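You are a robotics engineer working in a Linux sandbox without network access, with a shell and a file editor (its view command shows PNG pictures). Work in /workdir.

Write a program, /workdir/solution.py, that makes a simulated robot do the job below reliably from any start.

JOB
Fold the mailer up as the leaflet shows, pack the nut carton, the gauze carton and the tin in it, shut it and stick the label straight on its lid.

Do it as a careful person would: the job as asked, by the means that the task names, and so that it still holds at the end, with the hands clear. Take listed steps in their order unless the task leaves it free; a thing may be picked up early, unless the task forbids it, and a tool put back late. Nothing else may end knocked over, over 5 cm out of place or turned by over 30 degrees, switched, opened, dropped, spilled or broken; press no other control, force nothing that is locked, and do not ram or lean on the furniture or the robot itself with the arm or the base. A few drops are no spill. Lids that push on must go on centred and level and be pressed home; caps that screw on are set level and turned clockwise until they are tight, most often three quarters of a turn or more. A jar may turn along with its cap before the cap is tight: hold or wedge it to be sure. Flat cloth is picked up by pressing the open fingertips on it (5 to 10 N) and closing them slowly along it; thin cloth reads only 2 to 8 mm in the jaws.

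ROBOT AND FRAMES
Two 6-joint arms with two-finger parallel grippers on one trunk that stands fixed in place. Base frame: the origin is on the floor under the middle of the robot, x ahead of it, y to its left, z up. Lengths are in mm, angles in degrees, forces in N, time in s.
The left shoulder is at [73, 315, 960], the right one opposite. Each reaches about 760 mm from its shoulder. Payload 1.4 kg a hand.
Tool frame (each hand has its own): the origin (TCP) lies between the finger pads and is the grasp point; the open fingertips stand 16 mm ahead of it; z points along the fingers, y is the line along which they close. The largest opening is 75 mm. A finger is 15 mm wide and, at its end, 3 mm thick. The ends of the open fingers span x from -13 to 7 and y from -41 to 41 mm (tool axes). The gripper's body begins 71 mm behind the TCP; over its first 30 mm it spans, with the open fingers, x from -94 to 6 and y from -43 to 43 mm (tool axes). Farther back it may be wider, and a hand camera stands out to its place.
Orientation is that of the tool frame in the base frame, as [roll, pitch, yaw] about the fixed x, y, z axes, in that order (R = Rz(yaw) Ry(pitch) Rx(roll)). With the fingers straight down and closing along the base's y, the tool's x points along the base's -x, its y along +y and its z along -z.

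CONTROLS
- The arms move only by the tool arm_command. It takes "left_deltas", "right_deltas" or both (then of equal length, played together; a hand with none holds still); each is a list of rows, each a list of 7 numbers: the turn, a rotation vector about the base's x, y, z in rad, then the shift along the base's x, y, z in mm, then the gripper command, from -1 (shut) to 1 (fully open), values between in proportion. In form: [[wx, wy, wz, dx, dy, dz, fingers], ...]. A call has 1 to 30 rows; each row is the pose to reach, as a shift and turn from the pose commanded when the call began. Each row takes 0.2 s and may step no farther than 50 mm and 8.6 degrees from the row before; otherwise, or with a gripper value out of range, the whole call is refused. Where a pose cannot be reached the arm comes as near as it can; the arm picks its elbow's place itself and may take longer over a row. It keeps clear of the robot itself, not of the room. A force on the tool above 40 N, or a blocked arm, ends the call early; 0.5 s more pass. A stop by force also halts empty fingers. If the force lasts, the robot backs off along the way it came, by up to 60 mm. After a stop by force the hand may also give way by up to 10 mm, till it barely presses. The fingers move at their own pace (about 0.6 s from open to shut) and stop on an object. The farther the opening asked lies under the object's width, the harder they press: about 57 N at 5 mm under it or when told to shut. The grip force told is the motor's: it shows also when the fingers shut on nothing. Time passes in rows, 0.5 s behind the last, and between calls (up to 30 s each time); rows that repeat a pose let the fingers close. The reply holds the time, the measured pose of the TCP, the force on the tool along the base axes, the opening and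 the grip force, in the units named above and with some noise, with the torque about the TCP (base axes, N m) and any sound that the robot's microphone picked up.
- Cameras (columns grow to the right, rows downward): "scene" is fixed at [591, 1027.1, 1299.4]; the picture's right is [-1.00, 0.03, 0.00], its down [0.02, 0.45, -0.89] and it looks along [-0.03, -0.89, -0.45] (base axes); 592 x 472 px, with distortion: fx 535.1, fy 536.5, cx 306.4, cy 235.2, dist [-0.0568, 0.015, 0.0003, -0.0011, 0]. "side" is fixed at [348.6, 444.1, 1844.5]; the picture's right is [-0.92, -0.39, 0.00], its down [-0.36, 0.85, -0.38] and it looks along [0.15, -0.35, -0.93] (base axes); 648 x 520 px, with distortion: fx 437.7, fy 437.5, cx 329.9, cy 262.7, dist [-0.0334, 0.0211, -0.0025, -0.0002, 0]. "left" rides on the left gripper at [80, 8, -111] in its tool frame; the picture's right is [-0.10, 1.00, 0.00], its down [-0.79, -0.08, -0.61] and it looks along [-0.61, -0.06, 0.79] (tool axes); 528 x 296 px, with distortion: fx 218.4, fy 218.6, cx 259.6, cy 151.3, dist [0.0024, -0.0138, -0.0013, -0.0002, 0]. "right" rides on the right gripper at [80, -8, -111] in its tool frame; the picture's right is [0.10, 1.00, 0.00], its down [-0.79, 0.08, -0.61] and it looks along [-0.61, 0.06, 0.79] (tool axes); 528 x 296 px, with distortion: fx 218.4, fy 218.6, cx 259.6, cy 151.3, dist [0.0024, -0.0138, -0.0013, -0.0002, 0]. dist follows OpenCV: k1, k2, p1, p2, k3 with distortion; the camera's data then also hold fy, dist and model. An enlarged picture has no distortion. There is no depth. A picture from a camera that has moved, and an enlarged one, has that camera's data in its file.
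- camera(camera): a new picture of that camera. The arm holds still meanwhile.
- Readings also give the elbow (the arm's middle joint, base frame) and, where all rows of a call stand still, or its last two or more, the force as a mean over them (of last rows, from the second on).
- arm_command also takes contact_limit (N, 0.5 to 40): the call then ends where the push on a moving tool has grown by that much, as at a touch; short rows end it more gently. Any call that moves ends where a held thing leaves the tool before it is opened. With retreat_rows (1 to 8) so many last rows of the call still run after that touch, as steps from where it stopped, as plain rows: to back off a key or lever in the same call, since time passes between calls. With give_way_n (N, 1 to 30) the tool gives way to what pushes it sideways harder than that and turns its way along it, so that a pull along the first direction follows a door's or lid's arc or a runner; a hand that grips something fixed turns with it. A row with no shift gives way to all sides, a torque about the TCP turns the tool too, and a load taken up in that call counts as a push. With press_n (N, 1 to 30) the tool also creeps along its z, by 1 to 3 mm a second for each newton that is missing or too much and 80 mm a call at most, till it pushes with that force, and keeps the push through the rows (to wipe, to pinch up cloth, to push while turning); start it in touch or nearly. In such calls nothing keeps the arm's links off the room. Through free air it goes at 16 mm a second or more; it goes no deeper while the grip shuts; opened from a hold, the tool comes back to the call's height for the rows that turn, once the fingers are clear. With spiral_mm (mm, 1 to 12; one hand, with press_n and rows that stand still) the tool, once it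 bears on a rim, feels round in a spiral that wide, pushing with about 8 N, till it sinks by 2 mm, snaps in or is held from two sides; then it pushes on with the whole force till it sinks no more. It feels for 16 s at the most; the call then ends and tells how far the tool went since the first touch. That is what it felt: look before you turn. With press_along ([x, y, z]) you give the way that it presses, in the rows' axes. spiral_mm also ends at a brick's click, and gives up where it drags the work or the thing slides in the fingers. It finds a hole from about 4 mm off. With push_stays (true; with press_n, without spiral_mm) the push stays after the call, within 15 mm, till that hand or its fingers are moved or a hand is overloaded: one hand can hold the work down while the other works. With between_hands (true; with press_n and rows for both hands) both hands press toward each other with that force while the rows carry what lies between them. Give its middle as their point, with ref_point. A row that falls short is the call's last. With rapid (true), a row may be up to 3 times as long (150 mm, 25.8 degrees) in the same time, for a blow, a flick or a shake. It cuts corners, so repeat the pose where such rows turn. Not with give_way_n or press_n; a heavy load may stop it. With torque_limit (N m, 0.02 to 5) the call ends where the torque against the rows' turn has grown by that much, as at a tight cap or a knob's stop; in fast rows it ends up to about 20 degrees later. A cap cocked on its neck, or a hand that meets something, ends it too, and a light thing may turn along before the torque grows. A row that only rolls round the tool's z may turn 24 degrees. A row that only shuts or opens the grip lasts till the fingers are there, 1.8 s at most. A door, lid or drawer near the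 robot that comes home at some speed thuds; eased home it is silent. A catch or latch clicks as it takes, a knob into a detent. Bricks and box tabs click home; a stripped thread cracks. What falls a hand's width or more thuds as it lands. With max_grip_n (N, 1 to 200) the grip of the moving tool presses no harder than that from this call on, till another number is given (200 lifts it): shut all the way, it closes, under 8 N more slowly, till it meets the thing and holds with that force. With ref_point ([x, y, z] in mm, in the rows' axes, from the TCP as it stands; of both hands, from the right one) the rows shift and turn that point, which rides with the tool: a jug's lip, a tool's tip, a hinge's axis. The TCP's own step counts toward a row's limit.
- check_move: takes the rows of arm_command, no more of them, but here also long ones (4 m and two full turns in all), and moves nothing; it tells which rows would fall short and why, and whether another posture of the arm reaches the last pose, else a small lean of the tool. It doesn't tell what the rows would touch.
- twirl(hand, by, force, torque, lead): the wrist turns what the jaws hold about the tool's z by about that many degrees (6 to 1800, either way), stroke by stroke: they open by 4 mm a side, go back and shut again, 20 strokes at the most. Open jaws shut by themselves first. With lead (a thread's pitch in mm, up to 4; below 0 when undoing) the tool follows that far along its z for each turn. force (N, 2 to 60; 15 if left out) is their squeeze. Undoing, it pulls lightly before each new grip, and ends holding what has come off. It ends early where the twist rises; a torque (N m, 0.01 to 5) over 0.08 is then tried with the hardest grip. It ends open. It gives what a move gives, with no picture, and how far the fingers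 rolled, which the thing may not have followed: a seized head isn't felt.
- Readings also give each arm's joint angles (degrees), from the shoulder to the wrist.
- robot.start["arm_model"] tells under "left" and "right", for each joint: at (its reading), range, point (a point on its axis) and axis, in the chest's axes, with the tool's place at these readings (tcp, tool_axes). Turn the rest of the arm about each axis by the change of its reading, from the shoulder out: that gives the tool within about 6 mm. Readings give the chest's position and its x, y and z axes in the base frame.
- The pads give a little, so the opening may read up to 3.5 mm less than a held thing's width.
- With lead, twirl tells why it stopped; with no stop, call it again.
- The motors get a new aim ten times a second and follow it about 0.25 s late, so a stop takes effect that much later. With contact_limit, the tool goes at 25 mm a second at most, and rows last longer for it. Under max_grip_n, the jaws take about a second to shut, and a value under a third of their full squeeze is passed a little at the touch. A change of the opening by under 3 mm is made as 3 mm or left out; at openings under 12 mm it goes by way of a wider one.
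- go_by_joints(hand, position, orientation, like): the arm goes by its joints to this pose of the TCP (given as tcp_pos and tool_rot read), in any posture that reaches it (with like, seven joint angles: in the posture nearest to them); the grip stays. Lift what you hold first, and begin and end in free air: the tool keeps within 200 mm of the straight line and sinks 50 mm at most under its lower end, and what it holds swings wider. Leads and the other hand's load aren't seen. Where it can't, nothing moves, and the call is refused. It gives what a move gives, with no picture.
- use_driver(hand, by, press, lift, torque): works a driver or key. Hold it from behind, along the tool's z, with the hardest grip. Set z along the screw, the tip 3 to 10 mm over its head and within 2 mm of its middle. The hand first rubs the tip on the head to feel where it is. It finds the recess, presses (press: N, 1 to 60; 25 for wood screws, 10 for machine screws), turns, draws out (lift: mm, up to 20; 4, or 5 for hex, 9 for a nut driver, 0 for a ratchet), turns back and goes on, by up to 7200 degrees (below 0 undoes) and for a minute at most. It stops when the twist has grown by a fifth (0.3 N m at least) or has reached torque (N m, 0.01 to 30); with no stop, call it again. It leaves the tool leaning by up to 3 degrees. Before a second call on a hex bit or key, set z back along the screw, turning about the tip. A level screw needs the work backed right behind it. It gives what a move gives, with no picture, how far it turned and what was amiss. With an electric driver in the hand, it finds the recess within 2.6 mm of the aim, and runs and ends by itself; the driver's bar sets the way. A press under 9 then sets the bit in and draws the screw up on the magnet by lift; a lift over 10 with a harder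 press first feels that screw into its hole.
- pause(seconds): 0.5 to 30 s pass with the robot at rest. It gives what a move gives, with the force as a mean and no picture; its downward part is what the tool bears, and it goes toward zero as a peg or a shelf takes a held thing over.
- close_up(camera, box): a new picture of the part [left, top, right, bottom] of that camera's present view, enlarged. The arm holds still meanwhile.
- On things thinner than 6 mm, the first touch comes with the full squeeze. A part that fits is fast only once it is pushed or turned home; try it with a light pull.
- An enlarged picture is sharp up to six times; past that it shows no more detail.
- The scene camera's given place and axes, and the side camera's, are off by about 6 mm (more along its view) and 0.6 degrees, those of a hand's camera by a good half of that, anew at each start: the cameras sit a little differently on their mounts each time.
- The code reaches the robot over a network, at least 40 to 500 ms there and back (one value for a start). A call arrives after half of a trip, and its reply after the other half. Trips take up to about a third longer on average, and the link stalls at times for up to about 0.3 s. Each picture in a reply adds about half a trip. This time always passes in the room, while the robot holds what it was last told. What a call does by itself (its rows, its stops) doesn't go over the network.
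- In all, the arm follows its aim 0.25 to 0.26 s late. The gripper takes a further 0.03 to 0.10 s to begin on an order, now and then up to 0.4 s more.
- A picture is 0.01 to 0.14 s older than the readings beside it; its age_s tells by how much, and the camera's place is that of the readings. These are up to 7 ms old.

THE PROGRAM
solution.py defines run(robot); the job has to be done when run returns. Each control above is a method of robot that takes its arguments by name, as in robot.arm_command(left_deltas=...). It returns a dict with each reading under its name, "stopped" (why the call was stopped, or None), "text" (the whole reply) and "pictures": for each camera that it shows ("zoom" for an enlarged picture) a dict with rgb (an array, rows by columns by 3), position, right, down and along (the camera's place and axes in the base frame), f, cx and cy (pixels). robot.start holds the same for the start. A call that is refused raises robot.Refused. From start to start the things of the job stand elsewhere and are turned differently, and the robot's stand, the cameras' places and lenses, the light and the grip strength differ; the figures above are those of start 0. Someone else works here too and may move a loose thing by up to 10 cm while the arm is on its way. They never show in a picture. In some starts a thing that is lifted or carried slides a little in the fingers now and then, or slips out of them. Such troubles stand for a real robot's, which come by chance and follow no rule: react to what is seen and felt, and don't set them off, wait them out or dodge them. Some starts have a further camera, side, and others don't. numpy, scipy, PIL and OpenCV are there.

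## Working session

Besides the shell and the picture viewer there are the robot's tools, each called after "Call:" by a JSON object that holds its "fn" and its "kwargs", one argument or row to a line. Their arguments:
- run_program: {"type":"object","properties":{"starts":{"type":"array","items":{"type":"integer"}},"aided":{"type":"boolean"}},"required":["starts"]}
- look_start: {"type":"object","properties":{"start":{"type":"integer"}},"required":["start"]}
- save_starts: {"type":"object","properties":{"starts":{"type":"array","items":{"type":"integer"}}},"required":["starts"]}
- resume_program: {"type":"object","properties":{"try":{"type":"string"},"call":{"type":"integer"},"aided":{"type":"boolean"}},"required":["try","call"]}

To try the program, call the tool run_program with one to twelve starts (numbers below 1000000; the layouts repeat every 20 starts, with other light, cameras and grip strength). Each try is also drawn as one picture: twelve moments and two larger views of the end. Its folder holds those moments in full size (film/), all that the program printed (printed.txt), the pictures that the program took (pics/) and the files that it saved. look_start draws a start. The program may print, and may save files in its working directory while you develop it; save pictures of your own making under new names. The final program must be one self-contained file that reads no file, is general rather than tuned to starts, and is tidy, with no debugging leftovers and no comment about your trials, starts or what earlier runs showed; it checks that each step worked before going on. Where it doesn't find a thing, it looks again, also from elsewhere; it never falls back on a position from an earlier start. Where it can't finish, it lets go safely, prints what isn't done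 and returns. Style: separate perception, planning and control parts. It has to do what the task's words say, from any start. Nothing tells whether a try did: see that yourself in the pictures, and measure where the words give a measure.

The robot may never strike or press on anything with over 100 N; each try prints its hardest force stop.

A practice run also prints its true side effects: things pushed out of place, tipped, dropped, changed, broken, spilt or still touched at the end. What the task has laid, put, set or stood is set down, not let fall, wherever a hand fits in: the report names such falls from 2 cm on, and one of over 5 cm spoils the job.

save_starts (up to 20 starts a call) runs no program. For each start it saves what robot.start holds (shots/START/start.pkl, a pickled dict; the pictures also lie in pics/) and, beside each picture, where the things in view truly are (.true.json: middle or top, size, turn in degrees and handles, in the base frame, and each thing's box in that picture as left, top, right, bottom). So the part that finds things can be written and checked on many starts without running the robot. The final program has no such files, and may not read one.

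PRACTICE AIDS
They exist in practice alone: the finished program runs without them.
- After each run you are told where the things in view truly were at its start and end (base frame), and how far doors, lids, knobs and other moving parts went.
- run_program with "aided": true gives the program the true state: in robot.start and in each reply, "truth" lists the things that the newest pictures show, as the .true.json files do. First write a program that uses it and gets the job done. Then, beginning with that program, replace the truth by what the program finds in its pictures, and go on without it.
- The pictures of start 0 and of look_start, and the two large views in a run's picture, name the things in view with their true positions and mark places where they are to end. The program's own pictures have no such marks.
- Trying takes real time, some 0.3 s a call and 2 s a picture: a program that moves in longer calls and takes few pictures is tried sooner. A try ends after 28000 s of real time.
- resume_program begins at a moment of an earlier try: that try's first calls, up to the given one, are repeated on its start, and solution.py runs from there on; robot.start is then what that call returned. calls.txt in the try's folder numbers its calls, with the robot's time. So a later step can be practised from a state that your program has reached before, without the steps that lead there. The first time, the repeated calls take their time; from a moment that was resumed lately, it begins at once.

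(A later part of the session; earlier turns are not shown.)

View /tmp/m.jpg

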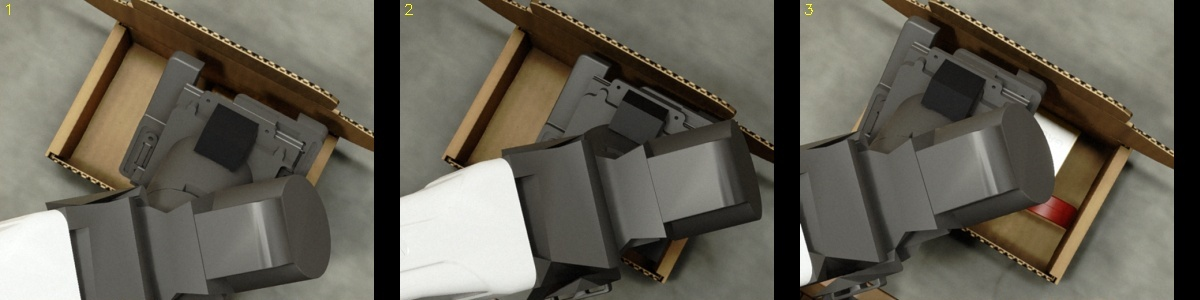

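```bash
cd /workdir && wc src/*.py && cat /tmp/s.py && cat /tmp/e.py | tail -60
```

```text
  211  1229 10825 src/ctl.py
  127   448  8787 src/dev.py
  125   548  3592 src/geo.py
  225   998 10511 src/job.py
  152  1035  7560 src/model.py
  544  4116 29107 src/plan.py
  357  2347 17834 src/world.py
 1741 10721 88216 total
def setup(robot):
    w,r=restore(robot,CK);j=DevJob(r);j.table_edge=245
    j.planner.things['feeder']=apply(flat_frame(522,-309,-72),filled(_block(-60,60,-85,60,0,76),12));return w,r,j

def tools(w,r,j):
    W=r.wait
    def wait(t): W(t);r.snap(at=(0,0,60));r.snap('side',at=(0,0,60))
    r.wait=wait
    def ck(n):
        r.checkpoint(n)
    def look(h='left'): j.travel(h,j.lookout(h));j.see([r.picture(h),r.picture('side',apply(w.ground,_block(-240,240,-130,130,0,240)))])
    return ck,look
def setup(robot):
    w,r=restore(robot,CK);j=DevJob(r);j.table_edge=245
    j.planner.things['feeder']=apply(flat_frame(522,-309,-72),filled(_block(-60,60,-85,60,0,76),12));return w,r,j

def tools(w,r,j):
    W=r.wait
    def wait(t): W(t);r.snap(at=(0,0,60));r.snap('side',at=(0,0,60))
    r.wait=wait
    def ck(n):
        r.checkpoint(n)
    def look(h='left'): j.travel(h,j.lookout(h));j.see([r.picture(h),r.picture('side',apply(w.ground,_block(-240,240,-130,130,0,240)))])
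    return ck,look
@guarded
def run(robot):
    w,r,j=setup(robot);ck,look=tools(w,r,j);h='left'
    def items(): print('   ',[(n[:3],apply(inverse(w.ground),r.truth[n]['centre']).round().tolist(),round(wrap(r.truth[n]['yaw']-w.x[5],180))) for n in ITEMS if n in r.truth])
    j.shift(h,flat_frame(392,20,-88));j.release(h);look("left")
    for n,p,spot in (('gauze carton',(537,351,74),(21,30)),('tin',(462,372,0),(22,-21)),('nut carton',(609,330,164),(-31,3))):
        j.pack(h,n,flat_frame(*p,TABLE+BOARD),spot);items()
        r.say('packed',[]);r.snap('side',w=120)
    look('left');ck('packed')
    j.grasp(h,'front',[dict(front=88)]);j.turn('right','wingR',146);look('right');j.release(h);look('left')
    j.grasp('right','front',[dict(front=88)]);j.turn(h,'wingL',146);look('left');j.release('right');look('right');ck('wings')
```

```bash
cd /workdir && cat src/job.py && cat src/ctl.py
```

```text
ITEM_GRIP = 8.0


class Job:
    def __init__(self, rig):
        self.rig, self.world = rig, rig.world
        self.planner, self.holding = Planner(self.world), set()

    def other_arm(self, hand):
        other = OTHER[hand]
        return self.planner.arm_cloud(other, self.rig.tool(other), self.rig.gap[other], self.rig.push[other])

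    def travel(self, hand, goal):
        rig = self.rig
        rig.regain(hand)
        for _ in range(2):
            way = self.planner.route(hand, rig.goal[hand], goal.pose, max(goal.gap, rig.opening(hand)), self.other_arm(hand))
            if not rig.move({hand: [Goal(link_frames(hand, q)[6], goal.gap) for q in way]}, speed=45, turn=8):
                raise Failed(f'the {hand} hand was stopped on its way')
            if not rig.regain(hand):
                return

    def lookout(self, hand):
        target = self.world.ground[:3, 3] + (10, 0, 70)
        return Job.plan(self, hand, viewing(hand, target, -60 * SIDE[hand], 40, 400))[0]

    def park(self, hand):
        """Take a hand that holds nothing out of the other one's way."""
        pose = link_frames(hand, (0, 8, 100, 45, 90, 0))[6]
        if hand not in self.holding and apart(self.rig.goal[hand], pose)[0] > 20:
            self.travel(hand, Goal(pose, 0))

    def look(self):
        for hand in HANDS:
            self.travel(hand, self.lookout(hand))
        self.see([self.rig.picture(hand) for hand in HANDS])

    def see(self, views):
        return self.world.observe(views)

    def drag(self, places):
        rig = self.rig
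        paths = {hand: self.planner.choose(hand, *dragging(hand, places, self.table_edge))[1] for hand in HANDS}
        for hand in HANDS:
            self.travel(hand, paths[hand][0])
        rig.move({hand: path[1:4] for hand, path in paths.items()}, speed=5)
        rig.say('down')
        rig.move({hand: path[4:-1] for hand, path in paths.items()}, speed=10)
        rig.say('dragged')
        rig.move({hand: [Goal(rig.tool(hand)), path[-1]] for hand, path in paths.items()}, speed=10)
        self.world.may_have_slid(10, 5, places[-1])

    def pair(self, hand, options, path, spots, force):
        """Plan a stroke, and a hold for the other hand that keeps clear of it."""
        other, planner = OTHER[hand], self.planner
        away = self.world.ground[:3, 0] * SIDE[other] - UP
        spot = apply(self.world.ground, (*spots[0][1:], CARD))
        kept_free, plans = planner.arm_cloud(other, placed(aim(away, -UP), spot), 0), []
        for extent in (40, 90, 1000):
            try:
                cost, work = planner.choose(hand, options, path, kept_free[np.linalg.norm(kept_free - spot, axis=1) < extent])
                held = [g for g in work if not g.alone]
                more, hold = planner.choose(other, *holding(self.world, other, spots, force, [g.folds for g in held[::2]]),
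                                            planner.swept(hand, held))
            except Failed:
                continue
            plans.append((cost + more, work, hold[:4]))
            if more < 1.5:
                break
        if not plans:
            raise Failed('no room for both hands')
        return min(plans, key=lambda plan: plan[0])[1:]

    def hold(self, hand, hold):
        self.travel(hand, hold[0])
        self.rig.move({hand: hold[1:2]}, speed=8)
        self.rig.settle(hand)
        self.rig.move({hand: hold[2:]}, speed=5)
        self.holding.add(hand)

    def let_go(self, hand, hold):
        self.rig.move({hand: [hold[-1].pose] + hold[-2::-1]}, speed=10)
        self.holding.discard(hand)

    def pry(self, hand, creases, panel, edge, inward, force, angle, spots):
        rig, other = self.rig, OTHER[hand]
        work, hold = self.pair(hand, *prying(self.world, creases, panel, edge, inward, force, angle), spots, 20)
        self.hold(other, hold)
        self.travel(hand, work[0])
        for _ in range(4):
            rig.move({hand: work[1:2]}, speed=10)
            rig.move({hand: work[2:4]}, speed=2)
            rig.move({hand: work[4:]}, speed=3)
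            rig.wait(8)
            self.trace('pry', hand)
            if not rig.met_nothing(hand):
                rig.move({hand: [work[5], Goal(frame(p=-2.5 * work[5].push) @ work[5].pose), work[0]]}, speed=8)
                break
            rig.move({hand: [Goal(frame(p=30 * UP) @ rig.goal[hand]), work[0]]}, speed=12)
        self.let_go(other, hold)

    def take(self, hand, creases, panel, edge, inward, force, angle, spots):
        rig, other = self.rig, OTHER[hand]
        states = [dict(tilt=a, back=max(a, 30), front=angle - a) for a in np.linspace(angle, 0, 4)[1:]]
        states += [dict(tilt=0, back=30, front=a) for a in (85, 108, 85, 64)]
        work, hold = self.pair(hand, *taking(self.world, creases, panel, edge, inward, force, angle, states), spots, 20)
        self.hold(other, hold)
        self.travel(hand, work[0])
        rig.move({hand: work[1:2]}, speed=10)
        rig.move({hand: work[2:10] + [Goal(work[10].pose, CARD), work[10]]}, speed=4, dwell=3, max_grip_n=40)
        rig.wait(6)
        self.trace(f'grip {rig.opening(hand)}', hand)
        for crease in creases:
            self.world.expect(crease, angle)
        self.let_go(other, hold)
        self.park(other)
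        rig.move({hand: [Goal(g.pose, 0, -3 * UP) for g in work[11:-2]]}, speed=5)
        rig.wait(10)
        self.trace('front', hand)
        rig.move({hand: work[-2:] + [Goal(work[-1].pose, 36)]}, speed=5, dwell=3)
        rig.move({hand: [work[-1].pose @ frame(p=-45 * UP)]}, speed=10)
        for name, value in states[-1].items():
            self.world.expect(name, value)

    def crease(self, hand, work, name):
        """Play a stroke that overfolds a crease, with a rest at its peak."""
        rig = self.rig
        top = max(range(len(work)), key=lambda i: work[i].folds.get(name, -90))
        self.travel(hand, work[0])
        for i in range(1, top + 1, 4):
            rig.move({hand: work[i:min(i + 4, top + 1)]}, speed=6)
            self.trace(name, hand)
        rig.wait(10)
        self.trace('peak', hand)
        rig.move({hand: work[top + 1:]}, speed=8)
        self.world.expect(name, 0.59 * work[top].folds[name], 10)

    def plan(self, hand, stroke):
        self.park(OTHER[hand])
        return self.planner.choose(hand, *stroke, self.other_arm(hand))[1]

    def grasp(self, hand, wall, states):
        rig, work = self.rig, self.plan(hand, grasping(self.world, hand, wall, states))
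        self.travel(hand, work[0])
        rig.move({hand: work[1:2]}, speed=8)
        rig.settle(hand)
        rig.move({hand: [Goal(work[1].pose, 0)]}, dwell=6, max_grip_n=40)
        self.trace(f'grip {rig.opening(hand)}', hand)
        rig.move({hand: [Goal(work[1].pose, 0, -8 * UP), Goal(work[2].pose, 0, -8 * UP)]}, speed=4, turn=3)
        self.world.expect(wall, states[0][wall], 2)
        self.holding.add(hand)

    def release(self, hand, back=70, gap=36):
        rig = self.rig
        rig.move({hand: [rig.tool(hand)]})
        if rig.grip(hand, gap) < gap - 5 and rig.grip(hand, gap) < gap - 5:
            raise Failed(f'the {hand} hand does not open')
        rig.move({hand: [rig.goal[hand] @ frame(p=-back * UP)]}, speed=10)
        self.holding.discard(hand)

    def shift(self, hand, place):
        """Carry the gripped mailer to this place."""
        rig, start = self.rig, self.world.ground
        poses = [blend(start, place, s) @ inverse(start) @ rig.goal[hand] for s in np.linspace(0, 1, 5)]
        rig.move({hand: [frame(p=6 * UP) @ P for P in poses] + [poses[-1], Goal(poses[-1], 0, -8 * UP)]}, speed=10)
        self.world.may_have_slid(4, 2, place)

    def turn(self, hand, name, angle):
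        self.crease(hand, self.plan(hand, turning(self.world, name, angle)), name)

    def roll(self, hand, tag):
        rig, other, work = self.rig, OTHER[hand], self.plan(hand, rolling(self.world, tag))
        rolls = [{'roll': g.folds['roll']} for g in work[:7]]
        held = carrying(self.world, rig.goal[other], 'base', [{}] + rolls)[1:]
        rig.move({other: [rig.goal[other], held[0]]}, speed=5, turn=3)
        self.trace('lifted', other)
        self.travel(hand, work[0])
        rig.move({hand: work[1:3]}, speed=5)
        self.trace('under', hand)
        for i in range(3, 7):
            rig.move({hand: [work[i]], other: [Goal(held[i], 0, -min(14, 5 * i - 10) * UP)]}, speed=4, turn=2)
            self.trace('lower', hand)
        for i in range(7, len(work) - 1, 4):
            rig.move({hand: work[i:min(i + 4, len(work) - 1)]}, speed=5)
            self.trace('roll', hand)
        rig.sounds.clear()
        deep = work[-2].pose
        raised = frame(p=8 * UP) @ deep
        for gap, force in (9.3, 8), (8.3, 11), (7.5, 14):
            rig.move({hand: [Goal(deep, 28), Goal(raised, gap, 3 * UP)]}, speed=1, dwell=4, max_grip_n=200)
            self.trace(f'pinch {rig.opening(hand)}', hand)
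            any(rig.move({hand: [Goal(raised, gap, -force * UP)]}, dwell=4) for _ in range(3))
            self.trace(f'press {rig.opening(hand)}', hand)
            if rig.sounds.count('click') >= 2:
                break
            rig.move({hand: [Goal(raised, 28)]}, dwell=3)
        self.release(hand, 100)
        for name in work[-1].folds:
            self.world.expect(name, 90, 3)

    def pack(self, hand, name, pose, spot):
        rig, beyond = self.rig, max(0, spot[1] - 13)
        work = self.plan(hand, packing(self.world, name, pose, (spot[0], spot[1] - beyond)))
        self.travel(hand, work[0])
        rig.move({hand: work[1:2]}, speed=12)
        rig.settle(hand)
        rig.move({hand: work[2:3]}, speed=5)
        self.trace(f'grip {rig.grip(hand, 0, ITEM_GRIP)}', hand)
        self.planner.laden.add(hand)
        rig.move({hand: [work[3].pose]}, speed=12)
        self.travel(hand, Goal(work[4].pose, 0))
        rig.move({hand: [work[5].pose]}, speed=8)
        rig.settle(hand)
        rig.move({hand: [Goal(work[6].pose, 0, -UP)]}, speed=4)
        self.trace(f'set {rig.opening(hand)}', hand)
        rig.grip(hand, work[6].gap)
        self.planner.laden.remove(hand)
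        if beyond:
            for lean, y, gap in (30, 9 - beyond, 0), (34, 9, work[6].gap):
                rig.move({hand: [self.world.ground @ frame(p=5 * UP) @ reaching_in(lean, spot[0], y)]}, speed=4)
                rig.settle(hand)
                rig.grip(hand, gap, ITEM_GRIP)
        rig.move({hand: [work[5].pose, work[4].pose]}, speed=8)


DEAD_UP, DEAD_DOWN = vec(.33, 1.28, .72, .75, .72, .55), vec(.33, 1.4, 1.1, .75, .72, .55)


def read_pose(reply, hand):
    return frame(Rotation.from_euler('xyz', reply[hand + '_tool_rot'], degrees=True).as_matrix(), reply[hand + '_tcp_pos'])


def lead(heading):
    """How far a joint's aim has to run ahead of it to overcome its friction."""
    return heading * np.where(heading > 0, DEAD_UP, DEAD_DOWN)


class Rig:
    """Drives the soft arms to true poses, and takes pictures."""

    def __init__(self, robot, world):
        self.robot, self.world, self.reply = robot, world, robot.start
        self.aimed = {h: read_pose(self.reply, h) for h in HANDS}
        self.heading = {h: np.zeros(6) for h in HANDS}
        self.gap = {h: min(75.0, self.reply[h + '_finger_gap']) for h in HANDS}
        self.push = {h: np.zeros(3) for h in HANDS}
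        self.sounds, self.adrift = [], set()
        for hand in HANDS:
            MOUNTS[hand] = inverse(self.aimed[hand]) @ View(robot.start['pictures'][hand]).given
        self.cameras = {name: View(p, name, self.postures()) for name, p in robot.start['pictures'].items()}
        self.goal = {h: self.tool(h) for h in HANDS}

    def joints(self, hand):
        q = joints_for(hand, read_pose(self.reply, hand))
        coarse = np.delete(np.array(self.reply[hand + '_joint angles'], float), 2)
        return coarse if q is None or np.abs(q - coarse).max() > 0.5 else (q + coarse) / 2

    def posture(self, hand):
        return Posture(hand, self.joints(hand), self.heading[hand], max(0.0, self.reply[hand + '_finger_gap']))

    def postures(self):
        return {h: self.posture(h) for h in HANDS}

    def tool(self, hand):
        return self.world.tool(self.posture(hand))

    def tip(self, hand):
        return apply(self.tool(hand), TIP)

    def force(self, hand):
        return np.array(self.reply.get(hand + '_mean force', self.reply[hand + '_ft_force']), float)

    def met_nothing(self, hand):
        """Whether the pushing fingertips have run ahead of their goal as they do in free air."""
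        push = self.push[hand]
        return (self.tip(hand) - apply(self.goal[hand], TIP)) @ push > 2.2 * push @ push

    def opening(self, hand):
        return self.reply[hand + '_finger_gap']

    def _joints_to_read(self, hand, pose, heading, error):
        """The joint readings at which the tool truly has this pose; error is the last known read-to-true step."""
        for _ in range(2):
            read = pose @ inverse(error)
            q = joints_for(hand, read)
            if q is None:
                raise Failed(f'the {hand} arm cannot reach {np.round(pose[:3, 3])}')
            error = inverse(read) @ self.world.tool(Posture(hand, q, heading, 0))
        exact = joints_for(hand, pose @ inverse(error))
        return q if exact is None else exact, error

    def _aims(self, hand, goals):
        """Poses to command for these goals, ahead of them by the joints' friction and the push; with the headings."""
        last, heading, out = self.joints(hand), self.heading[hand].copy(), []
        error = inverse(link_frames(hand, last)[-1]) @ self.tool(hand)
        play = self.world.x[self.world.at[hand]][18:24]
        for goal in goals:
            q, error = self._joints_to_read(hand, goal.pose, heading, error)
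            turned = np.where(np.abs(q - last) > 0.12, np.sign(q - last), heading)
            q += (turned - heading) * play
            last = np.where((q - last) * turned > 0, q, last)
            heading = turned
            aim = np.clip(q + lead(heading) + strain(hand, q, goal.push), LIMITS[:, 0] + .7, LIMITS[:, 1] - .7)
            out.append((link_frames(hand, aim)[-1], goal.gap, heading))
        return out

    def _resample(self, paths, speed, turn):
        """Cut the hands' paths, which have equally many goals, into rows of at most this length and turn."""
        rows = {h: [] for h in paths}
        last = {h: Goal(self.goal[h], self.gap[h], self.push[h]) for h in paths}
        for i in range(max(map(len, paths.values()))):
            ends = {h: p[min(i, len(p) - 1)] for h, p in paths.items()}
            ends = {h: g if isinstance(g, Goal) else Goal(g) for h, g in ends.items()}
            parts = 1 + int(max(max(*np.divide(apart(last[h].pose, ends[h].pose), (speed, turn)),
                                    np.linalg.norm(ends[h].push - last[h].push) / 2) for h in paths))
            for h, b in ends.items():
                a = last[h]
                gap = a.gap if b.gap is None else b.gap
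                rows[h] += [Goal(blend(a.pose, b.pose, s), a.gap + s * (gap - a.gap), a.push + s * (b.push - a.push))
                            for s in np.arange(1, parts + 1) / parts]
                last[h] = rows[h][-1]
        return rows

    def _send(self, aims, **options):
        """Play rows of (pose, opening, heading). Returns False if the robot ended them early."""
        steps = {h: [] for h in aims}
        for i in range(len(next(iter(aims.values())))):
            before = {h: steps[h][-1][0] if steps[h] else self.aimed[h] for h in aims}
            parts = 1 + int(max(max(np.divide(apart(before[h], aims[h][i][0]), (48, 8.3))) for h in aims))
            for h in aims:
                pose, gap, heading = aims[h][i]
                steps[h] += [(blend(before[h], pose, (k + 1) / parts), gap, heading) for k in range(parts)]
        for first in range(0, len(next(iter(steps.values()))), 30):
            rows = {}
            for h, todo in steps.items():
                A = self.aimed[h]
                rows[h + '_deltas'] = [np.r_[rotvec_of(P[:3, :3] @ A[:3, :3].T), P[:3, 3] - A[:3, 3],
                                             np.clip(gap / 37.5 - 1, -1, 1)].tolist() for P, gap, _ in todo[first:first + 30]]
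            self.reply = self.robot.arm_command(**rows, **options)
            for h, todo in steps.items():
                self.aimed[h], self.gap[h], self.heading[h] = todo[first:first + 30][-1]
            self.after_call()
            short = {h for h in steps if h + ' hand out of reach' in self.reply['text']}
            self.adrift |= set(HANDS) if self.reply['stopped'] and not self.lost_hold() else short
            for h in HANDS:
                if self.reply['stopped'] or (h in short and not self.push[h].any()):
                    self.aimed[h] = read_pose(self.reply, h)
                    self.goal[h], self.push[h] = self.tool(h), np.zeros(3)
            if self.reply['stopped'] or short:
                return False
        return True

    def lost_hold(self):
        return 'left the tool' in self.reply['text']

    def after_call(self):
        for line in self.reply['text'].splitlines():
            if line.startswith('heard:'):
                self.sounds += [sound.strip() for sound in line[6:].split(',')]

    def move(self, paths, speed=25.0, turn=6.0, dwell=1, **options):
        """Lead one hand or both through goals (or bare poses). Speed and turn are per row."""
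        rows = self._resample(paths, speed, turn)
        aims = {h: self._aims(h, r) for h, r in rows.items()}
        for h, r in rows.items():
            self.goal[h], self.push[h] = r[-1].pose, r[-1].push
        return self._send({h: a + a[-1:] * dwell for h, a in aims.items()}, **options)

    def grip(self, hand, gap, force=200):
        """Move only the fingers. Returns the opening at which they end."""
        for _ in range(3):
            if self._send({hand: [(self.aimed[hand], gap, self.heading[hand])] * (8 if gap == 0 else 3)}, max_grip_n=force):
                break
        return self.opening(hand)

    def regain(self, hand):
        """After a call that ended early the commanded pose is unsure: in free air, command it anew. Returns whether
        that was needed."""
        aim = joints_for(hand, self.aimed[hand])
        if hand not in self.adrift and aim is not None and np.abs(aim - self.joints(hand)).max() < 2.5:
            return False
        pose = read_pose(self.reply, hand)
        try:
            self.reply = self.robot.go_by_joints(
                hand=hand, position=pose[:3, 3].tolist(),
                orientation=Rotation.from_matrix(pose[:3, :3]).as_euler('xyz', degrees=True).tolist())
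        except self.robot.Refused:
            return False
        self.aimed[hand], self.goal[hand] = pose, self.tool(hand)
        self.adrift.discard(hand)
        return True

    def wait(self, seconds):
        self.reply = self.robot.pause(seconds=seconds)
        self.after_call()

    def settle(self, hand, within=1.0, tries=4):
        """In free air, nudge the joints until the fingertip is this near its goal. Returns how near it is."""
        for attempt in range(tries + 1):
            miss = np.linalg.norm(self.tip(hand) - apply(self.goal[hand], TIP))
            if miss <= within or attempt == tries:
                return miss
            now, heading = self.joints(hand), self.heading[hand]
            frames = link_frames(hand, now)
            q, _ = self._joints_to_read(hand, self.goal[hand], heading, inverse(frames[6]) @ self.tool(hand))
            levers = np.radians(joint_levers(hand, frames, apply(frames[6], TIP))).T
            wanted, best = apply(self.goal[hand], TIP) - self.tip(hand), None
            for flips in np.ndindex(2, 1, 2, 2, 2, 1):
                way = np.where(flips, -1, 1) * np.where(heading == 0, 1, heading)
                A = np.vstack([levers, np.eye(6) * 0.6]) * way
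                size, cost = nnls(A, np.r_[wanted, 0.6 * (q - now)])
                cost += 0.35 * sum(flips)
                if best is None or cost < best[0]:
                    best = cost, way, size * way
            _, way, change = best
            play = self.world.x[self.world.at[hand]][18:24]
            aim = np.where(way == heading, joints_for(hand, self.aimed[hand]), now + lead(way) + 2 * play * way) + change
            aim = np.clip(aim, LIMITS[:, 0] + .7, LIMITS[:, 1] - .7)
            self._send({hand: [(link_frames(hand, aim)[-1], self.gap[hand], way)] * 2})

    def picture(self, camera, around=None):
        """A new view; with points to keep in it, an enlarged one."""
        if around is None:
            picture = self.robot.camera(camera=camera)['pictures'][camera]
        else:
            whole = self.cameras[camera]
            whole.postures = self.postures()
            pixels = whole.project(around, self.world.camera_pose(whole))
            low = np.clip(pixels.min(0) - 4, 0, whole.size - 40)
            high = np.clip(pixels.max(0) + 4, low + 40, whole.size)
            picture = self.robot.close_up(camera=camera, box=[int(v) for v in (*low, *high)])['pictures']['zoom']
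        view = View(picture, camera, self.postures())
        view.pose = self.world.camera_pose(view)
        return view
```

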